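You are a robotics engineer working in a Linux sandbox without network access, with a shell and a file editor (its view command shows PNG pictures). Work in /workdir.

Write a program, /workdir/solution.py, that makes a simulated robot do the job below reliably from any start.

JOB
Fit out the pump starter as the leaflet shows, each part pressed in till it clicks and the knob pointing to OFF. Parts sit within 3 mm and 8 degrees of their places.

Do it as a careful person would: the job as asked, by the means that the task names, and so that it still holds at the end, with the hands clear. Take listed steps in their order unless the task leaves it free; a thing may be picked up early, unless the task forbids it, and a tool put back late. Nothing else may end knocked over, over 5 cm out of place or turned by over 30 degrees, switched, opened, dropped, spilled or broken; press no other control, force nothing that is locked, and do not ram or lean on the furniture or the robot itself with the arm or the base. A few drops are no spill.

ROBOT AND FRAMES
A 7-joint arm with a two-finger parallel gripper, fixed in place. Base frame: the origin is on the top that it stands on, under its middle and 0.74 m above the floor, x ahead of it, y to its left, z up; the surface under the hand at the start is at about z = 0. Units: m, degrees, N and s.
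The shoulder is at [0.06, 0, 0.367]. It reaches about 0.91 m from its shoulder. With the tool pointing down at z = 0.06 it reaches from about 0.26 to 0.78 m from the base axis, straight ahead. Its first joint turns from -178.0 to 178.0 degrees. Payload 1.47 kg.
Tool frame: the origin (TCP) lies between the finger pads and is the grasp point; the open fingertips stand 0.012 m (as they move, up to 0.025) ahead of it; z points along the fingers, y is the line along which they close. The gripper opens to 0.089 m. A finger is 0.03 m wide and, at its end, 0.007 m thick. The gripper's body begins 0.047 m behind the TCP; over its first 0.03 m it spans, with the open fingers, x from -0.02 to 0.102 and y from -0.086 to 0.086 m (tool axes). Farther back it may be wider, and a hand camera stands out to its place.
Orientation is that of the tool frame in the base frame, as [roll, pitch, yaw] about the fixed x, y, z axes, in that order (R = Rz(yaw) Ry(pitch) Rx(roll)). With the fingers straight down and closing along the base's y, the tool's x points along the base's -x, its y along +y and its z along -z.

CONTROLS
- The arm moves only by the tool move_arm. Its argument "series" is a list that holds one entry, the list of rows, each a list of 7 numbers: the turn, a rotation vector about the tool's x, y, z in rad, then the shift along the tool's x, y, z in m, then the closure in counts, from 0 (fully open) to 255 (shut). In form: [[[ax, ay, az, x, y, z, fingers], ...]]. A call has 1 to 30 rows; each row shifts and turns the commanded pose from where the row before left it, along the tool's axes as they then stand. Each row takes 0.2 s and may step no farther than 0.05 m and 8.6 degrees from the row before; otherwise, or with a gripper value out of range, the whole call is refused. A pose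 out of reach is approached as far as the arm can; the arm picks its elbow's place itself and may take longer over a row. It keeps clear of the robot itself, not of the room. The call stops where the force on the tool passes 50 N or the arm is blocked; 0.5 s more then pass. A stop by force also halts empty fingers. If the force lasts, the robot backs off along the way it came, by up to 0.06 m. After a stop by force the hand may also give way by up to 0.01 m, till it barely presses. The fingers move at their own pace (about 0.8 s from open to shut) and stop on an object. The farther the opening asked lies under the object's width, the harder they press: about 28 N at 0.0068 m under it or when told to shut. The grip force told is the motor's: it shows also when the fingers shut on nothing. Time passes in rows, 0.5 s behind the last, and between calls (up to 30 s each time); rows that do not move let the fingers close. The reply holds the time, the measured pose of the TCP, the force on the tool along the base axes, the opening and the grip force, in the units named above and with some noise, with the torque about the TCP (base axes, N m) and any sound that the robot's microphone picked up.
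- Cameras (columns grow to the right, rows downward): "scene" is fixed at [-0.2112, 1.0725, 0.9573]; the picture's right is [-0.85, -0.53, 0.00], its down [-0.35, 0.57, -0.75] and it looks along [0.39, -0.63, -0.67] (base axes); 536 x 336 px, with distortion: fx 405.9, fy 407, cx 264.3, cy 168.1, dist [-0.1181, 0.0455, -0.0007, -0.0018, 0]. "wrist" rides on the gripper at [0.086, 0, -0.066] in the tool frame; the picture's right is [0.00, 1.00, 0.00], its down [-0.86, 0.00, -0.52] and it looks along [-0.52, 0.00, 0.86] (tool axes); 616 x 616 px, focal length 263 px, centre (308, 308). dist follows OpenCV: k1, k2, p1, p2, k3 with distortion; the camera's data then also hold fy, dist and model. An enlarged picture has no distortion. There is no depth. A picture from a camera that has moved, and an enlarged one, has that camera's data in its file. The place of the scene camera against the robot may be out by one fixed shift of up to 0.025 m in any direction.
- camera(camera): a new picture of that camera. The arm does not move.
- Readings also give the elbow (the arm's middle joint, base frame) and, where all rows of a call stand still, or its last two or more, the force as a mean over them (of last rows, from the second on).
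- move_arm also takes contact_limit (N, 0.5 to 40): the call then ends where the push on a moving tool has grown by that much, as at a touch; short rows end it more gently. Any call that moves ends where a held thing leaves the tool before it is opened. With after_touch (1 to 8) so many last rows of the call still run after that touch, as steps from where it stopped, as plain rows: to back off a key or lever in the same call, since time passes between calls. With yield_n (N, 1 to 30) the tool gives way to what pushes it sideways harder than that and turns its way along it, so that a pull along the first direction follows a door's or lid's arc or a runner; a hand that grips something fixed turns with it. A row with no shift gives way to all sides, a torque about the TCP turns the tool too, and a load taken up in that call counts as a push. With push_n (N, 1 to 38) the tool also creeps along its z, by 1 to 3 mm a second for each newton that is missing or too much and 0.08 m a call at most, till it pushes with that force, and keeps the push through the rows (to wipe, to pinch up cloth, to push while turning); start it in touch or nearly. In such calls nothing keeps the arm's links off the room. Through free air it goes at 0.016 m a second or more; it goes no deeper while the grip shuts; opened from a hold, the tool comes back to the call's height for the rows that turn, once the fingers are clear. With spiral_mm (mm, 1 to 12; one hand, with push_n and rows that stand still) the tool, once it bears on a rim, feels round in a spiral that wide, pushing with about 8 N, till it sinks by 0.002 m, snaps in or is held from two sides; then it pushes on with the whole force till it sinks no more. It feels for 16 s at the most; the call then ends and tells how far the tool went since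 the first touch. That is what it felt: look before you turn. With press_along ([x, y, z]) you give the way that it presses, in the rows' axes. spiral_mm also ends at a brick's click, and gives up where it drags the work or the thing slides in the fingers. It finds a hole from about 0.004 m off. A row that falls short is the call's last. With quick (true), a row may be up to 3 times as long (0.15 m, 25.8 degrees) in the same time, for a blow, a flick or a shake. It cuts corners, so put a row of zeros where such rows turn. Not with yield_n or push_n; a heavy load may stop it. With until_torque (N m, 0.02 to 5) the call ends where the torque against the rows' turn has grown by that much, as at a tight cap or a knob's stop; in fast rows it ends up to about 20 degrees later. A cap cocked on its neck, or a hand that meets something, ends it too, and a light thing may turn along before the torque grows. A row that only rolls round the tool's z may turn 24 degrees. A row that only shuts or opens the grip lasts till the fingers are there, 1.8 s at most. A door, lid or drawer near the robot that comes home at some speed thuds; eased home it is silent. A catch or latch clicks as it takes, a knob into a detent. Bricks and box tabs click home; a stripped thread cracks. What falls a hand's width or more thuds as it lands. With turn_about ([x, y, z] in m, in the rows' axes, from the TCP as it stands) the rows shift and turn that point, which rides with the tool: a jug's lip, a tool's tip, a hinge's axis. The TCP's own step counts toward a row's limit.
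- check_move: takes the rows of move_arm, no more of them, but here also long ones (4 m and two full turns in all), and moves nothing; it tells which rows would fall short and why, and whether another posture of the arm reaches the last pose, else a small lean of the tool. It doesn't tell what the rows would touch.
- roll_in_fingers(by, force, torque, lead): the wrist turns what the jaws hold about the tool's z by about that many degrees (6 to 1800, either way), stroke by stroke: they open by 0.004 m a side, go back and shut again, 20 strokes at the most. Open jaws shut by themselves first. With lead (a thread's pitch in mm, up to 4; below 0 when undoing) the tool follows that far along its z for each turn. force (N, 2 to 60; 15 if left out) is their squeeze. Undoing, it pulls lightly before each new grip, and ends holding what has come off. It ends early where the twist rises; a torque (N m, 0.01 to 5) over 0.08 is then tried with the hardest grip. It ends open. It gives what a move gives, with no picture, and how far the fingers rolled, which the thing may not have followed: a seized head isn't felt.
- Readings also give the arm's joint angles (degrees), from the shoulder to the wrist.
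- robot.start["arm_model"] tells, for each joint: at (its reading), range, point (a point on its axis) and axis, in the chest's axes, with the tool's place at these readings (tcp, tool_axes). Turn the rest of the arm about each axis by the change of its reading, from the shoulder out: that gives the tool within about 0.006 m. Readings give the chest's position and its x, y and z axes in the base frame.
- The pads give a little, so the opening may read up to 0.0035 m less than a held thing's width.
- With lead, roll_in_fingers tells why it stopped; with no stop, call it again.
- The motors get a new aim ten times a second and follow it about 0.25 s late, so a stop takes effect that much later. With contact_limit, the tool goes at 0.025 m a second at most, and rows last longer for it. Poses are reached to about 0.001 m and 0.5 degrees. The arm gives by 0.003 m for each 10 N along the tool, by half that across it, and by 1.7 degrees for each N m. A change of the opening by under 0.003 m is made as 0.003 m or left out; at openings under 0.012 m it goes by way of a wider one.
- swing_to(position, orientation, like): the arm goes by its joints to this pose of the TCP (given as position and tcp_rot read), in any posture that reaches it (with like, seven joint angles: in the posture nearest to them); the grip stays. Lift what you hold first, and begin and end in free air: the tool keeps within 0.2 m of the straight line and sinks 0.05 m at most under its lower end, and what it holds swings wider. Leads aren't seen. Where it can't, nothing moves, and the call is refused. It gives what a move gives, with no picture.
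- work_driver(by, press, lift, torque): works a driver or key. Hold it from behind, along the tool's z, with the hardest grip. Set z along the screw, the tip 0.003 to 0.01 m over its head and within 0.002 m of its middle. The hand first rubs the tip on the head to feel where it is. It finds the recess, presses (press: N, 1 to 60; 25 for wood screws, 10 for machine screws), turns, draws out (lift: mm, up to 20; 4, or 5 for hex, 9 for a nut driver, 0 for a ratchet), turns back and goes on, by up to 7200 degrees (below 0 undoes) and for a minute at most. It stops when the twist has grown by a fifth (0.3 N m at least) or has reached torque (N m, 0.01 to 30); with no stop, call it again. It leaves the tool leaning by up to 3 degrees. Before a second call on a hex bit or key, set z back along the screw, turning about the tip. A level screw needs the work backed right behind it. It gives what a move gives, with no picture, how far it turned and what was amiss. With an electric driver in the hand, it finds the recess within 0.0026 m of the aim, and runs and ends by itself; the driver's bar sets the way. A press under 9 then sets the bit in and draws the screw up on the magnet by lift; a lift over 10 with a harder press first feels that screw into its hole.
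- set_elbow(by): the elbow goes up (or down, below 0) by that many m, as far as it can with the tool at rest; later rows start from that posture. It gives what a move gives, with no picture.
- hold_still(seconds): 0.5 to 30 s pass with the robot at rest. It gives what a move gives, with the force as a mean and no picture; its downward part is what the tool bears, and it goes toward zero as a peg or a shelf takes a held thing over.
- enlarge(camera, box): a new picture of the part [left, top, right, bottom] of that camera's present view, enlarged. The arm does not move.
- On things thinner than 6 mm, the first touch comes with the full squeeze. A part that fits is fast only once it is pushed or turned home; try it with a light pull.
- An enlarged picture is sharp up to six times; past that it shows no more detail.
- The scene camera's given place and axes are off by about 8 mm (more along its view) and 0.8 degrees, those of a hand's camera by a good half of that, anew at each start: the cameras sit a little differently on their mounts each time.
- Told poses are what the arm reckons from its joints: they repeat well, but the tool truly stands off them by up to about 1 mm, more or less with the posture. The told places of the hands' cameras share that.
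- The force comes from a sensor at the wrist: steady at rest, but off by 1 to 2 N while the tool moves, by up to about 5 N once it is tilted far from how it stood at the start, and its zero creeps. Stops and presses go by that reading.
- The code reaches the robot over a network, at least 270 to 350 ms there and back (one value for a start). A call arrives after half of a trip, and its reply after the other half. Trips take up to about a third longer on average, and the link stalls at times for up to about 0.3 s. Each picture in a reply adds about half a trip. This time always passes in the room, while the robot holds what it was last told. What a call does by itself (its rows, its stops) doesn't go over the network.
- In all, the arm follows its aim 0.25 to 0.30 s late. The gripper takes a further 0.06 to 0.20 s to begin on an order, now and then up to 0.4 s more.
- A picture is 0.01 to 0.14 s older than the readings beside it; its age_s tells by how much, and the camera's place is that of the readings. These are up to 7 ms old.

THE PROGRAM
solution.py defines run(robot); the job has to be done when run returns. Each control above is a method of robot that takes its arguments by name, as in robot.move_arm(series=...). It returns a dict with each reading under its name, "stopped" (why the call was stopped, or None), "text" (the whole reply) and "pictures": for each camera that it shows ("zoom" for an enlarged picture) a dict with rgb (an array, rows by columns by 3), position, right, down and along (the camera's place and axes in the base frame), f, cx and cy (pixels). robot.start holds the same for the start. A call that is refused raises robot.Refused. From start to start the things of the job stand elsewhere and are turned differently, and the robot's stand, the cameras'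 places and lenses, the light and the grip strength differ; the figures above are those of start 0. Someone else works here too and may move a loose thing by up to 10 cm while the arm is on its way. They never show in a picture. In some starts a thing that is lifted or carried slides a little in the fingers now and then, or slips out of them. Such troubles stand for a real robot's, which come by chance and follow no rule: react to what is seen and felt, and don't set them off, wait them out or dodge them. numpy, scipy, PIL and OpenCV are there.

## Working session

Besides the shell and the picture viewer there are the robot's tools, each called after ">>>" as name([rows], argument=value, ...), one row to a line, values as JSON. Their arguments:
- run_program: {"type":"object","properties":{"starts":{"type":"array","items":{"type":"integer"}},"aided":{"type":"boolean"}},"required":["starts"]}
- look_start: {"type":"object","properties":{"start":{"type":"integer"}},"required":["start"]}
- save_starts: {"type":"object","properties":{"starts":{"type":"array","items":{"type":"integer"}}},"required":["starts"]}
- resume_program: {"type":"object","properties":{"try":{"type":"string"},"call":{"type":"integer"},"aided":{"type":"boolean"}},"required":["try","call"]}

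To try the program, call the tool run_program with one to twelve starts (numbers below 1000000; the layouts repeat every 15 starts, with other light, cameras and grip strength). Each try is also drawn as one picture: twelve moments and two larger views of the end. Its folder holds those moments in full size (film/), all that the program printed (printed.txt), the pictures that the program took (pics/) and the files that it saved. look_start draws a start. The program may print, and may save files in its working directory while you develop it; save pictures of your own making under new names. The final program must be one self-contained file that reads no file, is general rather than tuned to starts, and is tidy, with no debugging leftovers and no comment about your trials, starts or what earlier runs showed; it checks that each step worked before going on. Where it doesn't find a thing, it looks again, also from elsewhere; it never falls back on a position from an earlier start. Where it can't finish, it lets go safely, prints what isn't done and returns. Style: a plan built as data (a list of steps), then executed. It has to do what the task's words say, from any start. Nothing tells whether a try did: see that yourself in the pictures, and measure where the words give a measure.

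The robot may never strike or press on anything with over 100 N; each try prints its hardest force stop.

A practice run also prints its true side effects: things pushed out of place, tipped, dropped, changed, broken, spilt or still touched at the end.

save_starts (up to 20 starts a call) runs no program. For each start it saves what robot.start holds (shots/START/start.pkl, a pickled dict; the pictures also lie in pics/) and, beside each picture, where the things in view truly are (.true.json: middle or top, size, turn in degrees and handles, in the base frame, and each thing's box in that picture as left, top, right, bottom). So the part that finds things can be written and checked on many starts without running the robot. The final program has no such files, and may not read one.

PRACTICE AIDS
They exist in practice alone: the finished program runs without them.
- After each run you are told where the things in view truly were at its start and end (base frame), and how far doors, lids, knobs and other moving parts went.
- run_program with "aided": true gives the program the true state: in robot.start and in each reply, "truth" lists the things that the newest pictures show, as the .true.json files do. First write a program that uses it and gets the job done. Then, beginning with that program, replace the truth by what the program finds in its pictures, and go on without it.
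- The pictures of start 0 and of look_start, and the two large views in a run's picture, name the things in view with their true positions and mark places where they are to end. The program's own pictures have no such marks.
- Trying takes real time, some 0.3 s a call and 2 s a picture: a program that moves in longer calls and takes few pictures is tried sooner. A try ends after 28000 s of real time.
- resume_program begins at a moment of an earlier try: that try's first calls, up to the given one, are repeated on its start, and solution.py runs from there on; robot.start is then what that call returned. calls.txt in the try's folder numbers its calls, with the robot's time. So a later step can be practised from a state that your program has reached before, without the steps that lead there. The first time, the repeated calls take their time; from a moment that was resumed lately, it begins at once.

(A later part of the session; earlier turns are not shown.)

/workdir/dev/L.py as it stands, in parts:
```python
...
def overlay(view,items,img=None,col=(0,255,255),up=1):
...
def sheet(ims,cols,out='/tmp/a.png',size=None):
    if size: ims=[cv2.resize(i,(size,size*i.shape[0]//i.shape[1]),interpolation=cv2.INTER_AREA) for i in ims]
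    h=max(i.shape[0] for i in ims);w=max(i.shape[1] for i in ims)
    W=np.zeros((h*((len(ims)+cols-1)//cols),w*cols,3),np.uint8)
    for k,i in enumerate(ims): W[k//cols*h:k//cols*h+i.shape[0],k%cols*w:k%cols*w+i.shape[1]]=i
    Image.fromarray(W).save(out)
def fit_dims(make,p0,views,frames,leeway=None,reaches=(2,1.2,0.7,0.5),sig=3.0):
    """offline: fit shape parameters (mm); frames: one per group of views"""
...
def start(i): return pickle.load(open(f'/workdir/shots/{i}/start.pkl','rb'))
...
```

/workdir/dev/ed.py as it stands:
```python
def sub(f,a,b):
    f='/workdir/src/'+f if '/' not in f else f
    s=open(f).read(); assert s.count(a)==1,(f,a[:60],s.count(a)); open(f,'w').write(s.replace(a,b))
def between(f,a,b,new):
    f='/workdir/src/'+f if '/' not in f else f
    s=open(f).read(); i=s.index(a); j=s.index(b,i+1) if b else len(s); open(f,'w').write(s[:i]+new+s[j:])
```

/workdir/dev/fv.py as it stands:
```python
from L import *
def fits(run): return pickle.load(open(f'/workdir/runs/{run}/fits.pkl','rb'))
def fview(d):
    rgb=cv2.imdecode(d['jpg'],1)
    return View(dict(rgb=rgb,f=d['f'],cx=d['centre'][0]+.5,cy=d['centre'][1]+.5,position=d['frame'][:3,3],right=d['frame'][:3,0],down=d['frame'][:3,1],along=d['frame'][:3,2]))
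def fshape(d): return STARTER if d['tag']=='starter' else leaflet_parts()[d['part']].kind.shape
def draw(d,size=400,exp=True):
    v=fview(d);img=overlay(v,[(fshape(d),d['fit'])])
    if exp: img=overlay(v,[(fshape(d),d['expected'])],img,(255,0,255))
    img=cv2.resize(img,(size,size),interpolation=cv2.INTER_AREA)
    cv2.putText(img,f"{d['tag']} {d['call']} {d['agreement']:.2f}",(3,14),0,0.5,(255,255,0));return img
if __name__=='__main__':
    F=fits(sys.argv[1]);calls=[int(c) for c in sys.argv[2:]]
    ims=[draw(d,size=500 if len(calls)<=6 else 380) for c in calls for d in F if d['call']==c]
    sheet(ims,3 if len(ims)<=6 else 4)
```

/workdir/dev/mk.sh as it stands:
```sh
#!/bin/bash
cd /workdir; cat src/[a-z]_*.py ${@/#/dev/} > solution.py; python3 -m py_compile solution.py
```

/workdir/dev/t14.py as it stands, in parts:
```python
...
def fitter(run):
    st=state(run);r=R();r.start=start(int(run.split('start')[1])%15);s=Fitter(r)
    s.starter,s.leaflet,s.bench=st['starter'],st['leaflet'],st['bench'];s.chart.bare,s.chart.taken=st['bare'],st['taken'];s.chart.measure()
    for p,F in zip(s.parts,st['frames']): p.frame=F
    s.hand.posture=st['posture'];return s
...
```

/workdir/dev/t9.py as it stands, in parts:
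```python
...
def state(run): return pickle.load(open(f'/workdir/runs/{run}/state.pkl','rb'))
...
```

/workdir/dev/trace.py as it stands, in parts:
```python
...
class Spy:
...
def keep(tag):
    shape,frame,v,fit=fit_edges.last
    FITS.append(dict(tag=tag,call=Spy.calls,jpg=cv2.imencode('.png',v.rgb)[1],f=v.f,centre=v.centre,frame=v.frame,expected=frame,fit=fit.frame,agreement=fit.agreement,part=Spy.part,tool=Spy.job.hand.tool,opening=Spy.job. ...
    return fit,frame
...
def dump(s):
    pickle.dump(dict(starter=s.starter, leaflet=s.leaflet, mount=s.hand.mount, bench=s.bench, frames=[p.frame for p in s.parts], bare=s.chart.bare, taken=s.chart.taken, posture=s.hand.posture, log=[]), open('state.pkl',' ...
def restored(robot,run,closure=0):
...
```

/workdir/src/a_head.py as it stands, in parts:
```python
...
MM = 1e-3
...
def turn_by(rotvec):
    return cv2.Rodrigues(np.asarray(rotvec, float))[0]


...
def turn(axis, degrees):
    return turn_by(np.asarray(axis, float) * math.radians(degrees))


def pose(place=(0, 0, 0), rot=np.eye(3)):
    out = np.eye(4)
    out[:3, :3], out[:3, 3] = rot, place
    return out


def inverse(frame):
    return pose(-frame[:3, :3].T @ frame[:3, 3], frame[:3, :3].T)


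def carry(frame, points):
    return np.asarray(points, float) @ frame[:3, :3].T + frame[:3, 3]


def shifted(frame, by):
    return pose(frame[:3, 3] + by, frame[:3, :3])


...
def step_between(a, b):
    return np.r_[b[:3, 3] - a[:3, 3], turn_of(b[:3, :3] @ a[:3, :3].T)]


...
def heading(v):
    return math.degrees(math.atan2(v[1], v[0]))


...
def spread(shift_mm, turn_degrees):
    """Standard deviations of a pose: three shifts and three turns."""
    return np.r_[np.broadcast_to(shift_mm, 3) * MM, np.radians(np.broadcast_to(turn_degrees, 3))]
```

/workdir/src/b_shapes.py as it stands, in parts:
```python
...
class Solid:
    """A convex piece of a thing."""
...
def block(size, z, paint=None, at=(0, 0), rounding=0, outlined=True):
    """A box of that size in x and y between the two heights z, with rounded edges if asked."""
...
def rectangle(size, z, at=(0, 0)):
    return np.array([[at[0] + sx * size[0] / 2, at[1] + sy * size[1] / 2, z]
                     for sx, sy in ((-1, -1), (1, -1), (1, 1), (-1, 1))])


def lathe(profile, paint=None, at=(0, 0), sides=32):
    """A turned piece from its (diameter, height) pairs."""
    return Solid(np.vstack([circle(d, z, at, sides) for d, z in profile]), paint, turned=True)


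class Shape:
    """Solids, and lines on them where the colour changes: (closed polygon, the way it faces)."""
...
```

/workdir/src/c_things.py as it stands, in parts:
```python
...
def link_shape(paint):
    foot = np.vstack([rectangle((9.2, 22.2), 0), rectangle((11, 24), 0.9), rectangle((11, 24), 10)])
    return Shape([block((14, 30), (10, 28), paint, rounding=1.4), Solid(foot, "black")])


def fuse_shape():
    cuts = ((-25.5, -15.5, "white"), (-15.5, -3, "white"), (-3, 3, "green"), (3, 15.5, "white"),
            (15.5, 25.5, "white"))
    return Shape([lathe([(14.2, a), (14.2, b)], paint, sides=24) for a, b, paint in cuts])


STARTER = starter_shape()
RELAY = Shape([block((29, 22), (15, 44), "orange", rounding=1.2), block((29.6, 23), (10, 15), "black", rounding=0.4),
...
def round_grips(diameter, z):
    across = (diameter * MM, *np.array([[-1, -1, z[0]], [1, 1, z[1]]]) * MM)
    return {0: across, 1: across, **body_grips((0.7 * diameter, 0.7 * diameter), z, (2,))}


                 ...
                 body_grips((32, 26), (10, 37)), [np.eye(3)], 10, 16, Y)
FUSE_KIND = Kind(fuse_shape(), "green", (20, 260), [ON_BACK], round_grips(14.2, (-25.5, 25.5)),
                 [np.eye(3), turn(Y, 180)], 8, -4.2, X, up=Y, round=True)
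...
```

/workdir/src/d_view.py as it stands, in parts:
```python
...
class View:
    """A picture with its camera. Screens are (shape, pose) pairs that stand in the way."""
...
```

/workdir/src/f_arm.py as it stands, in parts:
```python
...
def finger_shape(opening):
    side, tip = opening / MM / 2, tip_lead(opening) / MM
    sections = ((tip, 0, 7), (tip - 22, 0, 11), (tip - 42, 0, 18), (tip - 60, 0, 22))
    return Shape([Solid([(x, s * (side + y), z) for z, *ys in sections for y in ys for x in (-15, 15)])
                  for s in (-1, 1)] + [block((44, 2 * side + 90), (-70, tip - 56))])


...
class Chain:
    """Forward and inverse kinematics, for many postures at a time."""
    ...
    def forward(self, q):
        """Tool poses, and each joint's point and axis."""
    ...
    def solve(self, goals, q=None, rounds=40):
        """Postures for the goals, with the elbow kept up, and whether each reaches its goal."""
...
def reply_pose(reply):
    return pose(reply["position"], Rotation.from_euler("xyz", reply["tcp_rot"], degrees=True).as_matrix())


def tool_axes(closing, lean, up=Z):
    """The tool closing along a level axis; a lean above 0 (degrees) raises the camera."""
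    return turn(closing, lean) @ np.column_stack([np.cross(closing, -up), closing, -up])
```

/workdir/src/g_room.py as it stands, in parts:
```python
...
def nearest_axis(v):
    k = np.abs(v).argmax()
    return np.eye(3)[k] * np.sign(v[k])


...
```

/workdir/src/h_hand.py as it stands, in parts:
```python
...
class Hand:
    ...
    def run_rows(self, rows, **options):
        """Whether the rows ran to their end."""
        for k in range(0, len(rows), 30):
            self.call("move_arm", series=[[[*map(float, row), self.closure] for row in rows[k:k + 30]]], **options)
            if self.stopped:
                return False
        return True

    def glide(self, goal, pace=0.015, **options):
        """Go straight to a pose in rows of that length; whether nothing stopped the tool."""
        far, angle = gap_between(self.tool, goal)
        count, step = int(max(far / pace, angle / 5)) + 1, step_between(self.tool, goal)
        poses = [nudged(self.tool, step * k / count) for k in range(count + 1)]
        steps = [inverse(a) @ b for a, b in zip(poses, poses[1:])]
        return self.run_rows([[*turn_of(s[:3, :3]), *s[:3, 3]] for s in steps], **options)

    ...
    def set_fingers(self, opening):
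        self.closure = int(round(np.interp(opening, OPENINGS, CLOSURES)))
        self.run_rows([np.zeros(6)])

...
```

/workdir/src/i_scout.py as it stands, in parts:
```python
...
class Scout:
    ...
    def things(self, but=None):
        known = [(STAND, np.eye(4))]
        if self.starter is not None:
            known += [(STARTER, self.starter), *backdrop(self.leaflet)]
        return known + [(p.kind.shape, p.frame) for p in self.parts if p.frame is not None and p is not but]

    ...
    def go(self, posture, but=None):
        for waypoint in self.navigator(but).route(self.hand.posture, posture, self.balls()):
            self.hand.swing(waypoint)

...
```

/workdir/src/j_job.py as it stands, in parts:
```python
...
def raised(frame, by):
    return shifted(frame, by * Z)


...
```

```bash
cd /workdir/dev; cat > e7.py <<'EOF'
def run(robot):
    s=restored(robot,'010_start1',190);h=s.hand;B=s.starter;D=[]
    cmd=[None]
    def step(tag,d,rows=1,still=2):
        r=h.tool[:3,:3].T@np.array(d)*MM/rows
        h.run_rows([[0,0,0,*r]]*rows+[np.zeros(6)]*still);L=Spy.last
        D.append(dict(tag=tag,d=np.array(d,float),tool=h.tool,q=h.posture,F=np.array(L['force']),M=L.get('mean force'),T=np.array(L['ft_torque']),stopped=L['stopped']))
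    h.glide(raised(h.tool,0.1));h.set_fingers(0)
    print(Spy.last.keys())
    for n,(x,y) in enumerate(((0.5,-0.06),(0.70,-0.1),(0.35,-0.08))):
        T=pose([x,y,0.08],tool_axes(turn(Z,40*n)@Y,0));q,ok=h.chain.solve([T]);s.go(q[0])
        if n==0:
            step('free',[0,0,0])
            for ax in np.eye(3):
                for sg in (1,-1,-1,1):
                    for k in range(5): step('free',0.3*sg*ax,still=0)
        h.glide(raised(T,-0.045),0.01);h.glide(raised(T,-0.06),0.001,contact_limit=2);step('p%d'%n,[0,0,0])
        for k in range(4): step('p%d'%n,[0,0,-3],2)
        for d in ((3,0,0),(-3,0,0),(-3,0,0),(-3,0,0),(0,3,0),(0,-3,0),(0,-3,0),(0,3,0),(3,0,0),(3,0,0)): step('p%d'%n,d,2)
        for k in range(4): step('p%d'%n,[0,0,3],2)
        h.glide(T)
    pickle.dump(D,open('D.pkl','wb'))
EOF
./mk.sh trace.py e7.py
```

```text
(no output)
```

>>> resume_program(try="010_start1", call=241)

```text
start 1: the program ran to its end; ended at 562 s after 140 calls; force stops 0; side effects: none; picture: runs/013_start1/film.png
truly, at the start (base frame, m): black start capacitor middle [0.644, -0.294, 0.018], turned -42.0 degrees; silver run capacitor middle [0.56, -0.233, 0.014], turned 1.0 degrees; orange plug-in relay middle [0.617, -0.033, 0.011], turned -76.0 degrees; green overload trip middle [0.707, -0.462, 0.013], turned -69.0 degrees; cartridge fuse middle [0.599, -0.14, 0.007], turned 47.0 degrees; cartridge fuse middle [0.763, -0.236, 0.007], turned 88.0 degrees; red link plug middle [0.463, -0.151, 0.007], turned -24.0 degrees; yellow link plug middle [0.643, -0.216, 0.007], turned -38.0 degrees; blue link plug middle [0.582, -0.39, 0.007], turned 131.0 degrees; clear starter cover middle [0.126, -0.333, 0.04], turned 160.0 degrees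; black pointer knob middle [0.309, -0.166, 0.008], turned 66.0 degrees
truly, at the end (base frame, m): black start capacitor middle [0.504, -0.306, 0.041], turned 9.0 degrees; silver run capacitor middle [0.56, -0.233, 0.014], turned 1.0 degrees; orange plug-in relay middle [0.395, -0.306, 0.038], turned 0.0 degrees; green overload trip middle [0.707, -0.462, 0.013], turned -69.0 degrees; cartridge fuse middle [0.514, -0.237, 0.03], turned 0.0 degrees; cartridge fuse middle [0.763, -0.236, 0.007], turned 88.0 degrees; red link plug middle [0.463, -0.151, 0.007], turned -24.0 degrees; yellow link plug middle [0.643, -0.216, 0.007], turned -38.0 degrees; blue link plug middle [0.582, -0.39, 0.007], turned 131.0 degrees; clear starter cover middle [0.126, -0.333, 0.04], turned 160.0 degrees; black pointer knob middle [0.309, -0.166, 0.008], turned 66.0 degrees
dict_keys(['stopped', 'text', 'time', 'position', 'tcp_rot', 'force', 'mean force', 'ft_torque', 'gripper_width', 'finger_force', 'joint angles', 'elbow', "joints allow a turn about the tool's z of", 'chest position', 'chest axes', 'pictures'])
```

```bash
cd /workdir/dev; cat > t19.py <<'EOF'
from L import *
D=pickle.load(open('/workdir/runs/013_start1/D.pkl','rb'))
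fr=[d for d in D if d['tag']=='free'];c=np.cumsum([d['d'] for d in fr],0);p=(np.array([d['tool'][:3,3] for d in fr])-fr[0]['tool'][:3,3])*1e3
for k in range(3):
    sl=slice(1+20*k,21+20*k);print('cmd ',c[sl,k]);print(p[sl].T)
ch=Chain(start(1));A=[];b=[]
for tag in ('p0','p1','p2'):
    P=[d for d in D if d['tag']==tag];c=np.cumsum([d['d'] for d in P],0)
    for d,cc in zip(P,c):
        st=step_between(P[0]['tool'],d['tool']);F=np.array(d['M'])-P[0]['M'];T=d['T']-P[0]['T']
        if tag=='p0': print(cc,st[:3]*1e3,np.degrees(st[3:]),F,T,np.degrees(d['q']-P[0]['q']))
        tools,pts,axes=ch.forward(d['q'][None]);J=np.concatenate([np.cross(axes[0],tools[0,:3,3]-pts[0]),axes[0]],1)
        tau=J@np.r_[F,T];W=np.r_[1,1,1,.1,.1,.1]
        A.append(W[:,None]*(J.T*tau));b.append(W*(st-np.r_[cc*MM,0,0,0]))
A=np.vstack(A);b=np.concatenate(b);x,r=optimize.nnls(A,b);print('compliance rad/Nm *1e3',x*1e3,'rms',np.sqrt(np.mean((A@x-b)**2))*1e3,np.sqrt(np.mean(b**2))*1e3)
print((A@x-b).reshape(-1,6).std(0)*1e3)
EOF
python3 t19.py
```

```text
cmd  [ 0.3  0.6  0.9  1.2  1.5  1.2  0.9  0.6  0.3 -0.  -0.3 -0.6 -0.9 -1.2 -1.5 -1.2 -0.9 -0.6 -0.3 -0. ]
[[ 0.   0.8  0.8  0.8  1.3  1.6  1.6  1.6 -0.2  0.   0.   0.  -1.  -0.8 -1.2 -1.1 -1.1  0.3  0.1  0.1]
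 [ 0.1 -0.5  0.   0.  -0.1  0.3  0.3  0.3  0.3  0.3  0.3  0.3 -0.3 -0.3  0.4  0.3  0.3  0.2  0.3  0.3]
 [ 0.   0.5  0.6  0.6  0.3  0.5  0.4  0.4  0.4  0.5  0.5  0.5  0.2  0.4  0.3  0.3  0.3  0.5  0.4  0.4]]
cmd  [ 0.3  0.6  0.9  1.2  1.5  1.2  0.9  0.6  0.3 -0.  -0.3 -0.6 -0.9 -1.2 -1.5 -1.2 -0.9 -0.6 -0.3 -0. ]
[[ 0.1  0.1  0.2  0.2  0.2  0.2  0.2  0.8 -0.3 -0.1 -0.1  0.9  0.7  0.7 -0.4 -0.2  1.   0.8 -0.1  0. ]
 [ 0.3  0.3  1.8  1.7  1.7  1.7  1.7  0.5  0.3  0.4  0.4 -0.6 -0.6 -0.6 -1.4 -1.3 -0.6 -0.6  0.2  0.2]
 [ 0.4  0.4  0.2  0.2  0.2  0.2  0.2  0.4  0.2  0.3  0.3  0.1  0.   0.   0.1  0.2  0.2  0.1 -0.2 -0.1]]
cmd  [ 0.3  0.6  0.9  1.2  1.5  1.2  0.9  0.6  0.3 -0.  -0.3 -0.6 -0.9 -1.2 -1.5 -1.2 -0.9 -0.6 -0.3 -0. ]
[[ 0.  -0.1 -0.1 -0.1  0.   0.1  0.1  0.1  0.1  0.1  0.   0.   0.  -0.1 -0.1 -0.1 -0.1  0.   0.   0. ]
 [ 0.1  0.2  0.1  0.1  0.2  0.2  0.   0.   0.   0.   0.2  0.2  0.2  0.3  0.3  0.3  0.4  0.1  0.1  0.1]
 [ 1.1  1.1  1.1  1.1  1.9  1.9  0.9  1.   1.   1.  -0.2 -0.2 -0.2 -1.4 -1.3 -1.3 -1.  -0.3 -0.3 -0.3]]
[0. 0. 0.] [0. 0. 0.] [0. 0. 0.] [0. 0. 0.] [0. 0. 0.] [0. 0. 0. 0. 0. 0. 0.]
[ 0.  0. -3.] [0. 0. 0.] [-0.  -0.1 -0. ] [-3.67  0.61  7.64] [ 0.   -0.03  0.02] [-0.1  0.   0.1  0.1  0.2 -0.2 -0.1]
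[ 0.  0. -6.] [ 0.   0.  -0.1] [ 0.1 -0.1 -0. ] [-6.73  1.1  15.23] [0.   0.02 0.02] [-0.2  0.1  0.2  0.   0.2 -0.2 -0.2]
[ 0.  0. -9.] [ 0.   0.  -0.1] [ 0.1 -0.1 -0. ] [-9.9   1.63 22.93] [0.02 0.08 0.02] [-0.2  0.1  0.2  0.   0.3 -0.2 -0.3]
[  0.   0. -12.] [ 0.   0.  -0.1] [ 0.1 -0.1 -0. ] [-13.03   2.11  30.53] [0.04 0.13 0.03] [-0.2  0.1  0.2  0.   0.4 -0.2 -0.4]
[  3.   0. -12.] [ 0.  -0.1 -0.1] [ 0.2 -0.  -0. ] [-18.17   2.71  33.66] [0.03 0.03 0.03] [-0.2  0.1  0.2 -0.1  0.4  0.  -0.4]
[  0.   0. -12.] [ 0.   0.  -0.1] [ 0.1 -0.1 -0. ] [-13.05   2.09  30.48] [0.04 0.14 0.02] [-0.1  0.1  0.1  0.   0.5 -0.2 -0.4]
[ -3.   0. -12.] [ 0.   0.  -0.1] [ 0.1 -0.2 -0. ] [-7.87  1.47 27.41] [0.03 0.23 0.02] [-0.1  0.1  0.1  0.1  0.5 -0.3 -0.4]
[ -6.   0. -12.] [-0.1  0.  -0.1] [ 0.1 -0.4 -0. ] [-1.35  1.61 23.62] [ 0.04  0.32 -0.02] [-0.1  0.   0.2  0.2  0.6 -0.6 -0.5]
[ -6.   3. -12.] [-0.1  0.1 -0.1] [-0.2 -0.4 -0.1] [-1.56 -2.08 23.51] [-0.04  0.35  0.08] [ 0.3  0.1 -0.1  0.2  0.6 -0.6 -0.2]
[ -6.   0. -12.] [-0.1  0.  -0.1] [-0.  -0.4 -0.1] [-2.23  0.99 24.21] [ 0.04  0.34 -0.06] [ 0.   0.   0.1  0.2  0.7 -0.6 -0.5]
[ -6.  -3. -12.] [-0.1 -0.1 -0.1] [ 0.2 -0.3 -0.1] [-2.24  4.71 24.49] [ 0.09  0.31 -0.13] [-0.3  0.   0.3  0.1  0.9 -0.4 -0.8]
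[ -6.   0. -12.] [-0.1  0.  -0.1] [ 0.1 -0.4 -0.1] [-1.34  1.73 23.66] [ 0.03  0.33 -0.06] [ 0.   0.   0.1  0.2  0.8 -0.5 -0.6]
[ -3.   0. -12.] [ 0.   0.  -0.1] [ 0.1 -0.2 -0.1] [-7.65  1.56 27.42] [0.03 0.23 0.  ] [ 0.1  0.1  0.   0.1  0.8 -0.3 -0.6]
[  0.   0. -12.] [ 0.  -0.1 -0.1] [ 0.1 -0.1 -0.1] [-12.99   2.06  30.63] [0.03 0.14 0.  ] [ 0.1  0.1  0.   0.   0.8 -0.1 -0.6]
[ 0.  0. -9.] [ 0.  -0.1 -0.1] [ 0.1 -0.1 -0.1] [-9.82  1.58 22.92] [0.04 0.08 0.01] [ 0.1  0.1 -0.1  0.   0.8 -0.1 -0.6]
[ 0.  0. -6.] [ 0.  -0.1 -0.1] [ 0.1 -0.1 -0.1] [-6.65  1.13 15.31] [0.03 0.03 0.  ] [ 0.2  0.1 -0.1  0.   0.8 -0.1 -0.6]
[ 0.  0. -3.] [0. 0. 0.] [ 0.1 -0.1 -0.1] [-3.47  0.68  7.74] [ 0.01 -0.02  0.  ] [ 0.3  0.1 -0.2  0.   0.8 -0.1 -0.6]
[0. 0. 0.] [ 0.  -0.1  0. ] [0. 0. 0.] [-0.11  0.09  0.42] [0. 0. 0.] [ 0.4  0.1 -0.3 -0.1  0.7  0.1 -0.5]
compliance rad/Nm *1e3 [0.   1.99 2.45 0.   0.   4.4  8.91] rms 1.9916574229499466 4.312149119597145
[1.74 0.59 2.66 0.14 0.61 0.22]
```

```bash
cd /workdir/dev; cat >> t19.py <<'EOF'
for tag in ('p0','p1','p2'):
    P=[d for d in D if d['tag']==tag];c=np.cumsum([d['d'] for d in P],0);p=P[0]['tool'][:3,3];R=turn(Z,heading(p))
    e=np.array([cc-(d['tool'][:3,3]-p)*1e3 for d,cc in zip(P,c)])@R;F=np.array([np.array(d['M'])-P[0]['M'] for d in P])@R
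    K=-np.linalg.lstsq(e,F,rcond=None)[0].T;print(tag,p,np.degrees(P[0]['q']));print(np.c_[K,np.linalg.inv(K)],(F+e@K.T).std(0))
EOF
python3 t19.py | tail -12
cat > e7.py <<'EOF'
def run(robot):
    s=restored(robot,'010_start1',190);h=s.hand;B=s.starter;rng=np.random.default_rng(0)
    h.glide(raised(h.tool,0.1));h.set_fingers(0)
    T=pose([0.5,-0.06,0.12],tool_axes(Y,0));q,ok=h.chain.solve([T]);s.go(q[0])
    for name,rows,still,size in (('1row',1,0,3),('1row+still',1,2,3),('2rows',2,0,3),('1row6',1,0,6),('5rows',5,0,3),('1row1.5',1,0,1.5)):
        aim=h.tool;E=[]
        for k in range(10):
            d=np.array([*rng.normal(0,0.5,2),size*(1 if k%4<2 else -1)])*MM
            h.run_rows([[0,0,0,*(T[:3,:3].T@d/rows)]]*rows+[np.zeros(6)]*still);aim=shifted(aim,d);E.append(step_between(aim,h.tool))
        E=np.array(E)*[1e3,1e3,1e3,57.3,57.3,57.3];print(name,E.mean(0),E.std(0))
        if name=='1row': print(E[:,:3].T)
EOF
./mk.sh trace.py e7.py
```

```text
p0 [ 0.5  -0.06  0.02] [  4.   34.1  -9.2 131.   18.3  16.2 158.9]
[[ 1.91 -0.03 -1.11  0.7   0.01  0.3 ]
 [-0.06  1.15  0.05  0.02  0.87 -0.01]
 [-1.13  0.03  2.57  0.31 -0.01  0.52]] [0.27 0.2  0.19]
p1 [ 0.7  -0.1   0.02] [ -9.1  60.2   0.5  76.3  -0.9  43.6 131.8]
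[[ 2.52  0.16 -1.28  0.64 -0.04  0.43]
 [ 0.03  1.03  0.02 -0.03  0.97 -0.03]
 [-1.41 -0.13  1.91  0.47  0.04  0.84]] [0.67 0.29 0.41]
p2 [ 0.35 -0.08  0.02] [-16.   22.8   0.3 159.6  -0.9  -2.5  85. ]
[[ 1.36  0.18 -0.77  0.88 -0.06  0.22]
 [ 0.16  2.27 -0.01 -0.06  0.44 -0.01]
 [-0.85 -0.06  3.06  0.24 -0.01  0.39]] [0.34 0.27 0.26]
```

>>> resume_program(try="010_start1", call=241)

```text
start 1: the program ran to its end; ended at 451 s after 69 calls; force stops 0; side effects: none; picture: runs/014_start1/film.png
truly, at the start (base frame, m): black start capacitor middle [0.644, -0.294, 0.018], turned -42.0 degrees; silver run capacitor middle [0.56, -0.233, 0.014], turned 1.0 degrees; orange plug-in relay middle [0.617, -0.033, 0.011], turned -76.0 degrees; green overload trip middle [0.707, -0.462, 0.013], turned -69.0 degrees; cartridge fuse middle [0.599, -0.14, 0.007], turned 47.0 degrees; cartridge fuse middle [0.763, -0.236, 0.007], turned 88.0 degrees; red link plug middle [0.463, -0.151, 0.007], turned -24.0 degrees; yellow link plug middle [0.643, -0.216, 0.007], turned -38.0 degrees; blue link plug middle [0.582, -0.39, 0.007], turned 131.0 degrees; clear starter cover middle [0.126, -0.333, 0.04], turned 160.0 degrees; black pointer knob middle [0.309, -0.166, 0.008], turned 66.0 degrees
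truly, at the end (base frame, m): black start capacitor middle [0.504, -0.306, 0.041], turned 9.0 degrees; silver run capacitor middle [0.56, -0.233, 0.014], turned 1.0 degrees; orange plug-in relay middle [0.395, -0.306, 0.038], turned 0.0 degrees; green overload trip middle [0.707, -0.462, 0.013], turned -69.0 degrees; cartridge fuse middle [0.514, -0.237, 0.03], turned 0.0 degrees; cartridge fuse middle [0.763, -0.236, 0.007], turned 88.0 degrees; red link plug middle [0.463, -0.151, 0.007], turned -24.0 degrees; yellow link plug middle [0.643, -0.216, 0.007], turned -38.0 degrees; blue link plug middle [0.582, -0.39, 0.007], turned 131.0 degrees; clear starter cover middle [0.126, -0.333, 0.04], turned 160.0 degrees
1row [ 0.41 -0.08 -0.24 -0.   -0.01  0.1 ] [0.32 0.18 0.3  0.   0.03 0.  ]
[[ 0.04 -0.08  0.58  1.13  0.18  0.4   0.46  0.48  0.55  0.35]
 [-0.23 -0.09 -0.17  0.06 -0.11 -0.13  0.18 -0.15  0.2  -0.42]
 [-0.1  -0.5  -0.5  -0.3   0.   -0.6   0.4  -0.1  -0.6  -0.1 ]]
1row+still [ 0.04  0.58  0.05 -0.   -0.01 -0.  ] [0.41 0.25 0.19 0.   0.03 0.  ]
2rows [-0.3  -0.13 -0.28  0.    0.    0.  ] [0.22 0.27 0.23 0.   0.   0.  ]
1row6 [-0.02 -0.26 -0.13 -0.   -0.04  0.01] [0.33 0.28 0.32 0.   0.05 0.03]
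5rows [ 0.76  0.    0.32 -0.   -0.05  0.  ] [0.15 0.14 0.27 0.   0.05 0.  ]
1row1.5 [-0.03  0.1   0.28 -0.   -0.02  0.  ] [0.33 0.32 0.33 0.   0.04 0.  ]
```

```bash
cd /workdir/dev
cat > t20.py <<'EOF'
from fv import *
F=fits('010_start1')
def groups(parts,tags=('confirm',),amin=0.6):
    ds=[d for d in F if d['part'] in parts and d['tag'] in tags and d['agreement']>amin]
    vs=[]
    for d in ds:
        v=fview(d);T=v.frame@inverse(M)@inverse(cam);v.screens=[(finger_shape(d['opening']),T)];vs.append([v])
    return vs,[d['fit'] for d in ds]
from t9 import state
m=state('010_start1')['mount'];M=pose(m[:3],turn_by(m[3:]))
s0=start(1);cam=inverse(reply_pose(s0))@View(s0['pictures']['wrist']).told;cam[:3,3]=[0.0864,0,-0.06625]
def level(shape,f):
    up=nearest_axis(f[2,:3]);
    return shifted(f,-Z*(carry(f,shape.corners)[:,2].min()+0.0004))
lee=spread([3,3,0.1],[0.5,0.5,3])
def fuse(p):
    dc,db,L,c,g,ch=p
    cap=lambda s:lathe([(dc-2*ch,s*L),(dc,s*(L-ch)),(dc,s*c)],'white',sides=24)
    return Shape([cap(1),cap(-1),lathe([(db,-c),(db,-g)],sides=24),lathe([(db,-g),(db,g)],sides=24),lathe([(db,g),(db,c)],sides=24)])
vs,fr=groups((4,5));fr=[pose([*f[:2,3],0.0067],f[:3,:3]) for f in fr]
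p,fr2,sd=fit_dims(fuse,[14.2,13.6,25.5,15.5,3,0.6],vs,fr,lee,sig=1.0);print('fuse',p,sd,[round(f[2,3]*1e3,1) for f in fr2])
ims=[overlay(v[0],[(fuse(p),f)]) for v,f in zip(vs,fr2)]
def link(p):
    a,b,z0,z1,r,fa,fb,ch=p
    foot=np.vstack([rectangle((fa-2*ch,fb-2*ch),0),rectangle((fa,fb),ch),rectangle((fa,fb),z0)])
    return Shape([block((a,b),(z0,z1),rounding=r),Solid(foot)])
vs,fr=groups((6,7,8));fr=[level(link_shape('red'),f) if abs(f[2,2])>0.9 else shifted(f,Z*(0.0066-carry(f,[0,0,0.019])[2])) for f in fr]
p,fr2,sd=fit_dims(link,[14,30,10,28,1.4,11,24,0.9],vs,fr,lee,sig=1.0);print('link',p,sd,len(vs))
ims+=[overlay(v[0],[(link(p),f)]) for v,f in list(zip(vs,fr2))[1::4]]
sheet(ims[1:9],4,size=460)
EOF
python3 t20.py
```

```text
fuse [14.11 13.58 25.51 15.85  2.73  0.51] [0.06 0.04 0.1  0.05 0.04 0.16] [np.float64(6.6), np.float64(6.8), np.float64(6.4), np.float64(6.9), np.float64(6.8), np.float64(7.0)]
link [14.27 30.03 10.12 28.07  1.5  11.14 24.12  1.15] [0.05 0.05 0.05 0.05 0.07 0.1  0.07 0.11] 14
```

View /tmp/a.png

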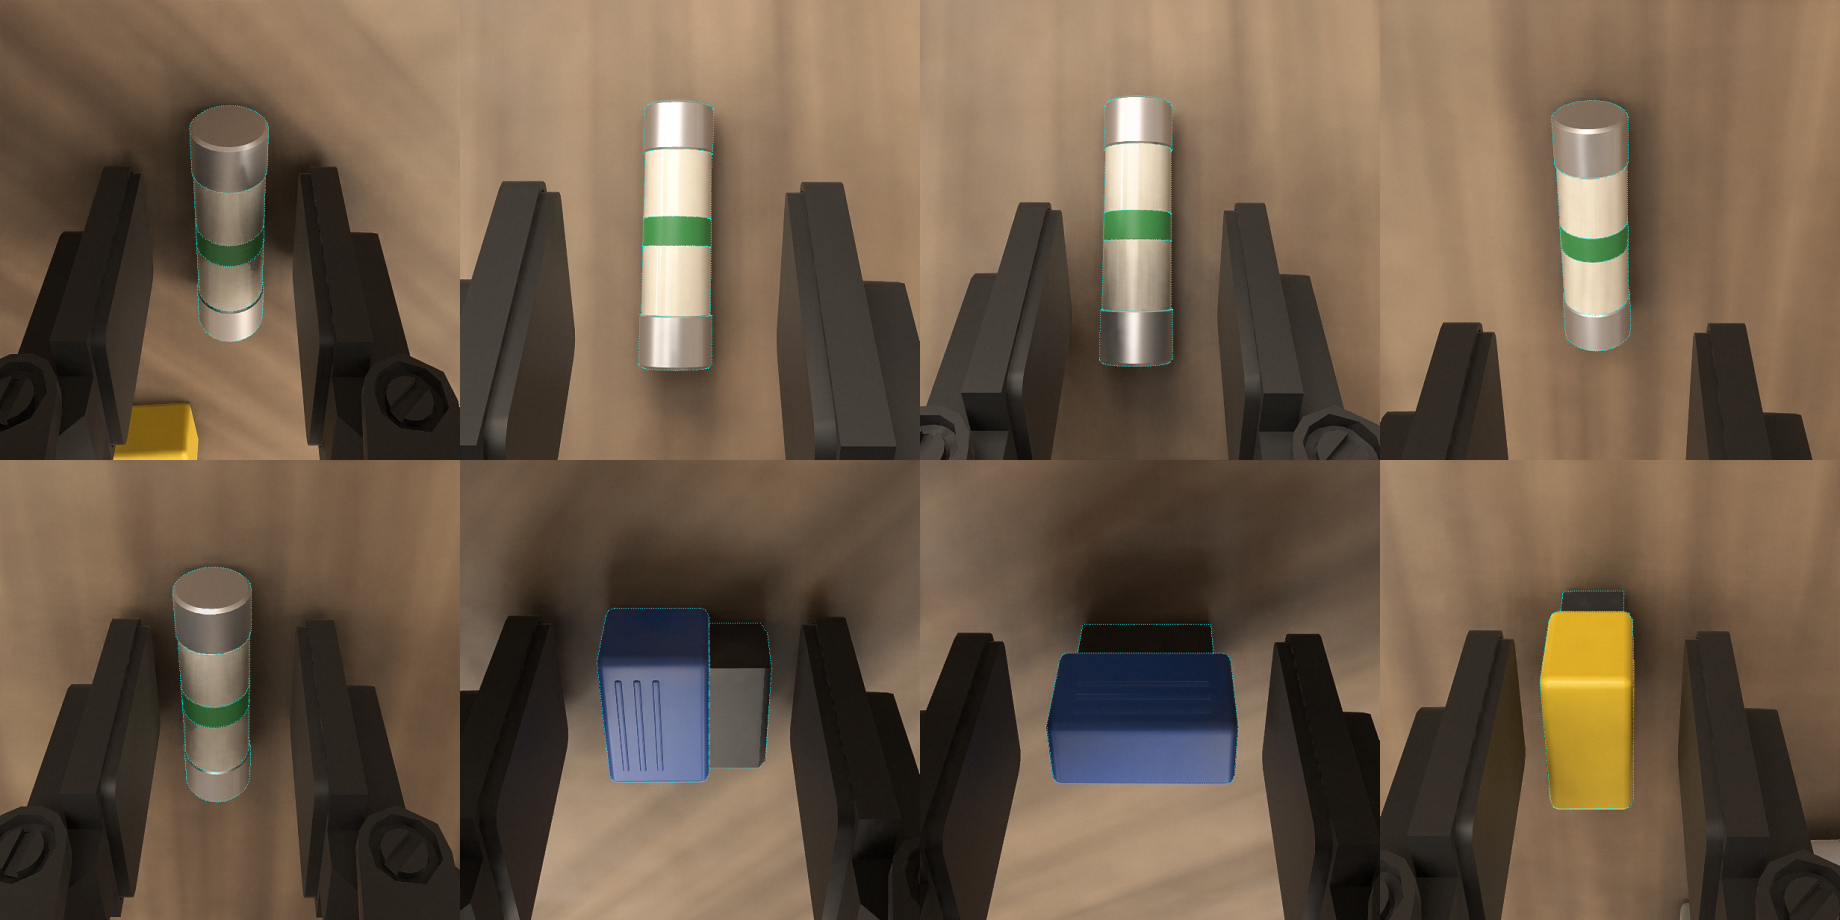

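```bash
cd /workdir/dev; python3 - <<'EOF'
from ed import *
between('c_things.py','def fuse_shape():','STARTER = ','''def fuse_shape():
    caps = [lathe([(14, 15.9 * s), (14, 25 * s), (13, 25.5 * s)], "white", sides=24) for s in (-1, 1)]
    cuts = ((-15.9, -2.7, "white"), (-2.7, 2.7, "green"), (2.7, 15.9, "white"))
    return Shape(caps + [lathe([(13.55, a), (13.55, b)], paint, sides=24) for a, b, paint in cuts])


''')
sub('c_things.py','round_grips(14.2, (-25.5, 25.5))','round_grips(14, (-25.5, 25.5))')
sub('c_things.py','''rectangle((9.2, 22.2), 0), rectangle((11, 24), 0.9), rectangle((11, 24), 10)])
    return Shape([block((14, 30), (10, 28), paint, rounding=1.4)''','''rectangle((8.9, 21.9), 0), rectangle((11.1, 24.1), 1.1), rectangle((11.1, 24.1), 10)])
    return Shape([block((14.2, 30), (10, 28), paint, rounding=1.5)''')
EOF
python3 t15.py 010_start1 1; python3 t15.py 010_start1 3; python3 - <<'EOF'
from t14 import *
s=fitter('010_start1');g=s.chart.grid
m=np.zeros((*g.shape,3),np.uint8);m[s.chart.bare]=(0,90,0);m[s.chart.taken]=(200,0,0)
m=cv2.resize(m,None,fx=4,fy=4,interpolation=cv2.INTER_NEAREST)
for sh,F in s.things():
    for so in sh.solids:
        p=((carry(F,so.corners)[:,:2]-g.CORNER)/g.pitch*4+2).astype(np.int32);cv2.polylines(m,[cv2.convexHull(p)],True,(255,255,0))
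Image.fromarray(m[::-1][700:1600,200:1350]).save('/tmp/a.png')
EOF
```

```text
spots [([0.52, -0.08], np.float64(0.6)), ([0.39, -0.11], np.float64(0.6)), ([0.44, -0.07], np.float64(0.7)), ([0.52, -0.02], np.float64(0.7))]
[1. 0. 0.] -45 0.35 False ik True [ -5.  47.  -6. 109. -73.  42. -36.] ball 51 gap -3.3 ['KNOB'] z17 arm 148
[1. 0. 0.] -30 0.41 False ik True [-11.  44.  -8. 111. -57.  28. -55.] ball 22 gap -4.0 ['STARTER'] z20 arm 120
[1. 0. 0.] 0 0.54 False ik True [ -25.   45.   -0.  106.   -0.   29. -116.] ball 22 gap -3.9 ['STARTER'] z20 arm 120
[1. 0. 0.] 30 0.41 False ik True [ -37.   56.    3.   84.   25.   61. -142.] ball 0 gap -3.5 ['STARTER'] z7 arm 128
[1. 0. 0.] 60 0.40 False ik False [ -47.   95.   12.   22.   28.  106. -137.] ball 24 gap -4.3 ['STARTER'] z21 arm 30
[-1. -0. -0.] -45 0.35 False ik True [-42.  69.   3.  63.  30.  81.  36.] ball 51 gap -3.3 ['KNOB'] z17 arm 94
[-1. -0. -0.] -30 0.41 False ik True [-37.  56.   3.  84.  25.  61.  38.] ball 9 gap -3.5 ['STARTER'] z7 arm 128
[-1. -0. -0.] 0 0.54 False ik True [-25.  45.   0. 106.   0.  29.  64.] ball 19 gap -3.9 ['STARTER'] z20 arm 120
[-1. -0. -0.] 30 0.41 False ik True [-11.  44.  -8. 111. -57.  28. 125.] ball 19 gap -4.0 ['STARTER'] z20 arm 120
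[-1. -0. -0.] 60 0.40 False ik True [  2.  53.  -7. 105. -79.  56. 154.] ball 25 gap -4.5 ['STARTER'] z21 arm 79
[0. 0. 1.] -45 0.68 False ik False [-16.  85.  -6.  32.  -8. 105. -20.] ball 51 gap -4.7 ['KNOB'] z15 arm 153
[0. 0. 1.] -30 0.71 False ik True [-20.  66.  -1.  63. -10.  79. -17.] ball 25 gap -6.0 bench/clutter z40 arm 172
[0. 0. 1.] 0 0.96 False ik True [-25.  45.  -0. 106.  -0.  29. -26.] ball 37 gap -6.4 bench/clutter z58 arm 120
[0. 0. 1.] 30 0.71 False ik True [-54.  48.  19. 126. -24. -15. -20.] ball 33 gap -8.0 bench/clutter z48 arm 61
[0. 0. 1.] 60 0.73 False ik True [-49.  67.   5. 119. -44. -60.  -9.] ball 29 gap -6.0 bench/clutter z38 arm -49
[-0. -0. -1.] -45 0.68 False ik True [-51.  56.  10. 125. -40. -39. 171.] ball 51 gap -21.0 ['STARTER'] z15 arm -4
[-0. -0. -1.] -30 0.71 False ik True [-54.  48.  19. 126. -24. -15. 160.] ball 30 gap -8.0 bench/clutter z48 arm 61
[-0. -0. -1.] 0 0.96 False ik True [-25.  45.   0. 106.   0.  28. 154.] ball 34 gap -6.4 bench/clutter z58 arm 120
[-0. -0. -1.] 30 0.71 False ik True [-20.  66.  -1.  63. -10.  79. 163.] ball 28 gap -6.0 bench/clutter z40 arm 171
[-0. -0. -1.] 60 0.73 False ik False [-14.  95. -13.  18.  -6. 120. 158.] ball 22 gap -5.0 bench/clutter z33 arm 109
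spots [([0.5, -0.4], np.float64(1.1)), ([0.53, -0.08], np.float64(1.1)), ([0.39, -0.11], np.float64(1.1)), ([0.44, -0.4], np.float64(1.2))]
[1. 0. 0.] -45 0.52 False ik False [-23.  95. -20.  12.  -8.  94. -50.] ball 51 gap -3.7 ['KNOB'] z16 arm 155
[1. 0. 0.] -30 0.55 False ik False [-27.  93. -14.  12.  -6.  86. -50.] ball 9 gap 3.4 ['KNOB'] z6 arm 163
[1. 0. 0.] 0 0.77 False ik False [-36.  94.   0.  12.   0.  71. -58.] ball 1 gap 2.3 ['KNOB'] z5 arm 139
[1. 0. 0.] 30 0.55 False ik False [-44.  97.  14.  12.  16.  59. -76.] ball 49 gap -2.1 ['LEAFLET'] z98 arm 62
[1. 0. 0.] 60 0.57 False ik False [ -50.  104.   20.   12.   46.   58. -102.] ball 54 gap -35.0 ['LEAFLET'] z109 arm -21
[-1. -0. -0.] -45 0.52 False ik False [-50.  90.  19.  32.  32.  49.  86.] ball 43 gap -16.5 ['LEAFLET'] z98 arm 20
[-1. -0. -0.] -30 0.55 False ik False [-44.  97.  14.  12.  16.  59. 104.] ball 51 gap -20.8 ['LEAFLET'] z44 arm 62
[-1. -0. -0.] 0 0.77 False ik False [-36.  94.   0.  12.   0.  71. 122.] ball 51 gap 5.8 ['LEAFLET'] z92 arm 139
[-1. -0. -0.] 30 0.55 False ik False [-27.  93. -14.  12.  -6.  86. 129.] ball 0 gap 3.4 ['KNOB'] z6 arm 163
[-1. -0. -0.] 60 0.57 False ik False [-19.  97. -25.  12. -10. 100. 130.] ball 0 gap 3.5 ['KNOB'] z6 arm 143
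```

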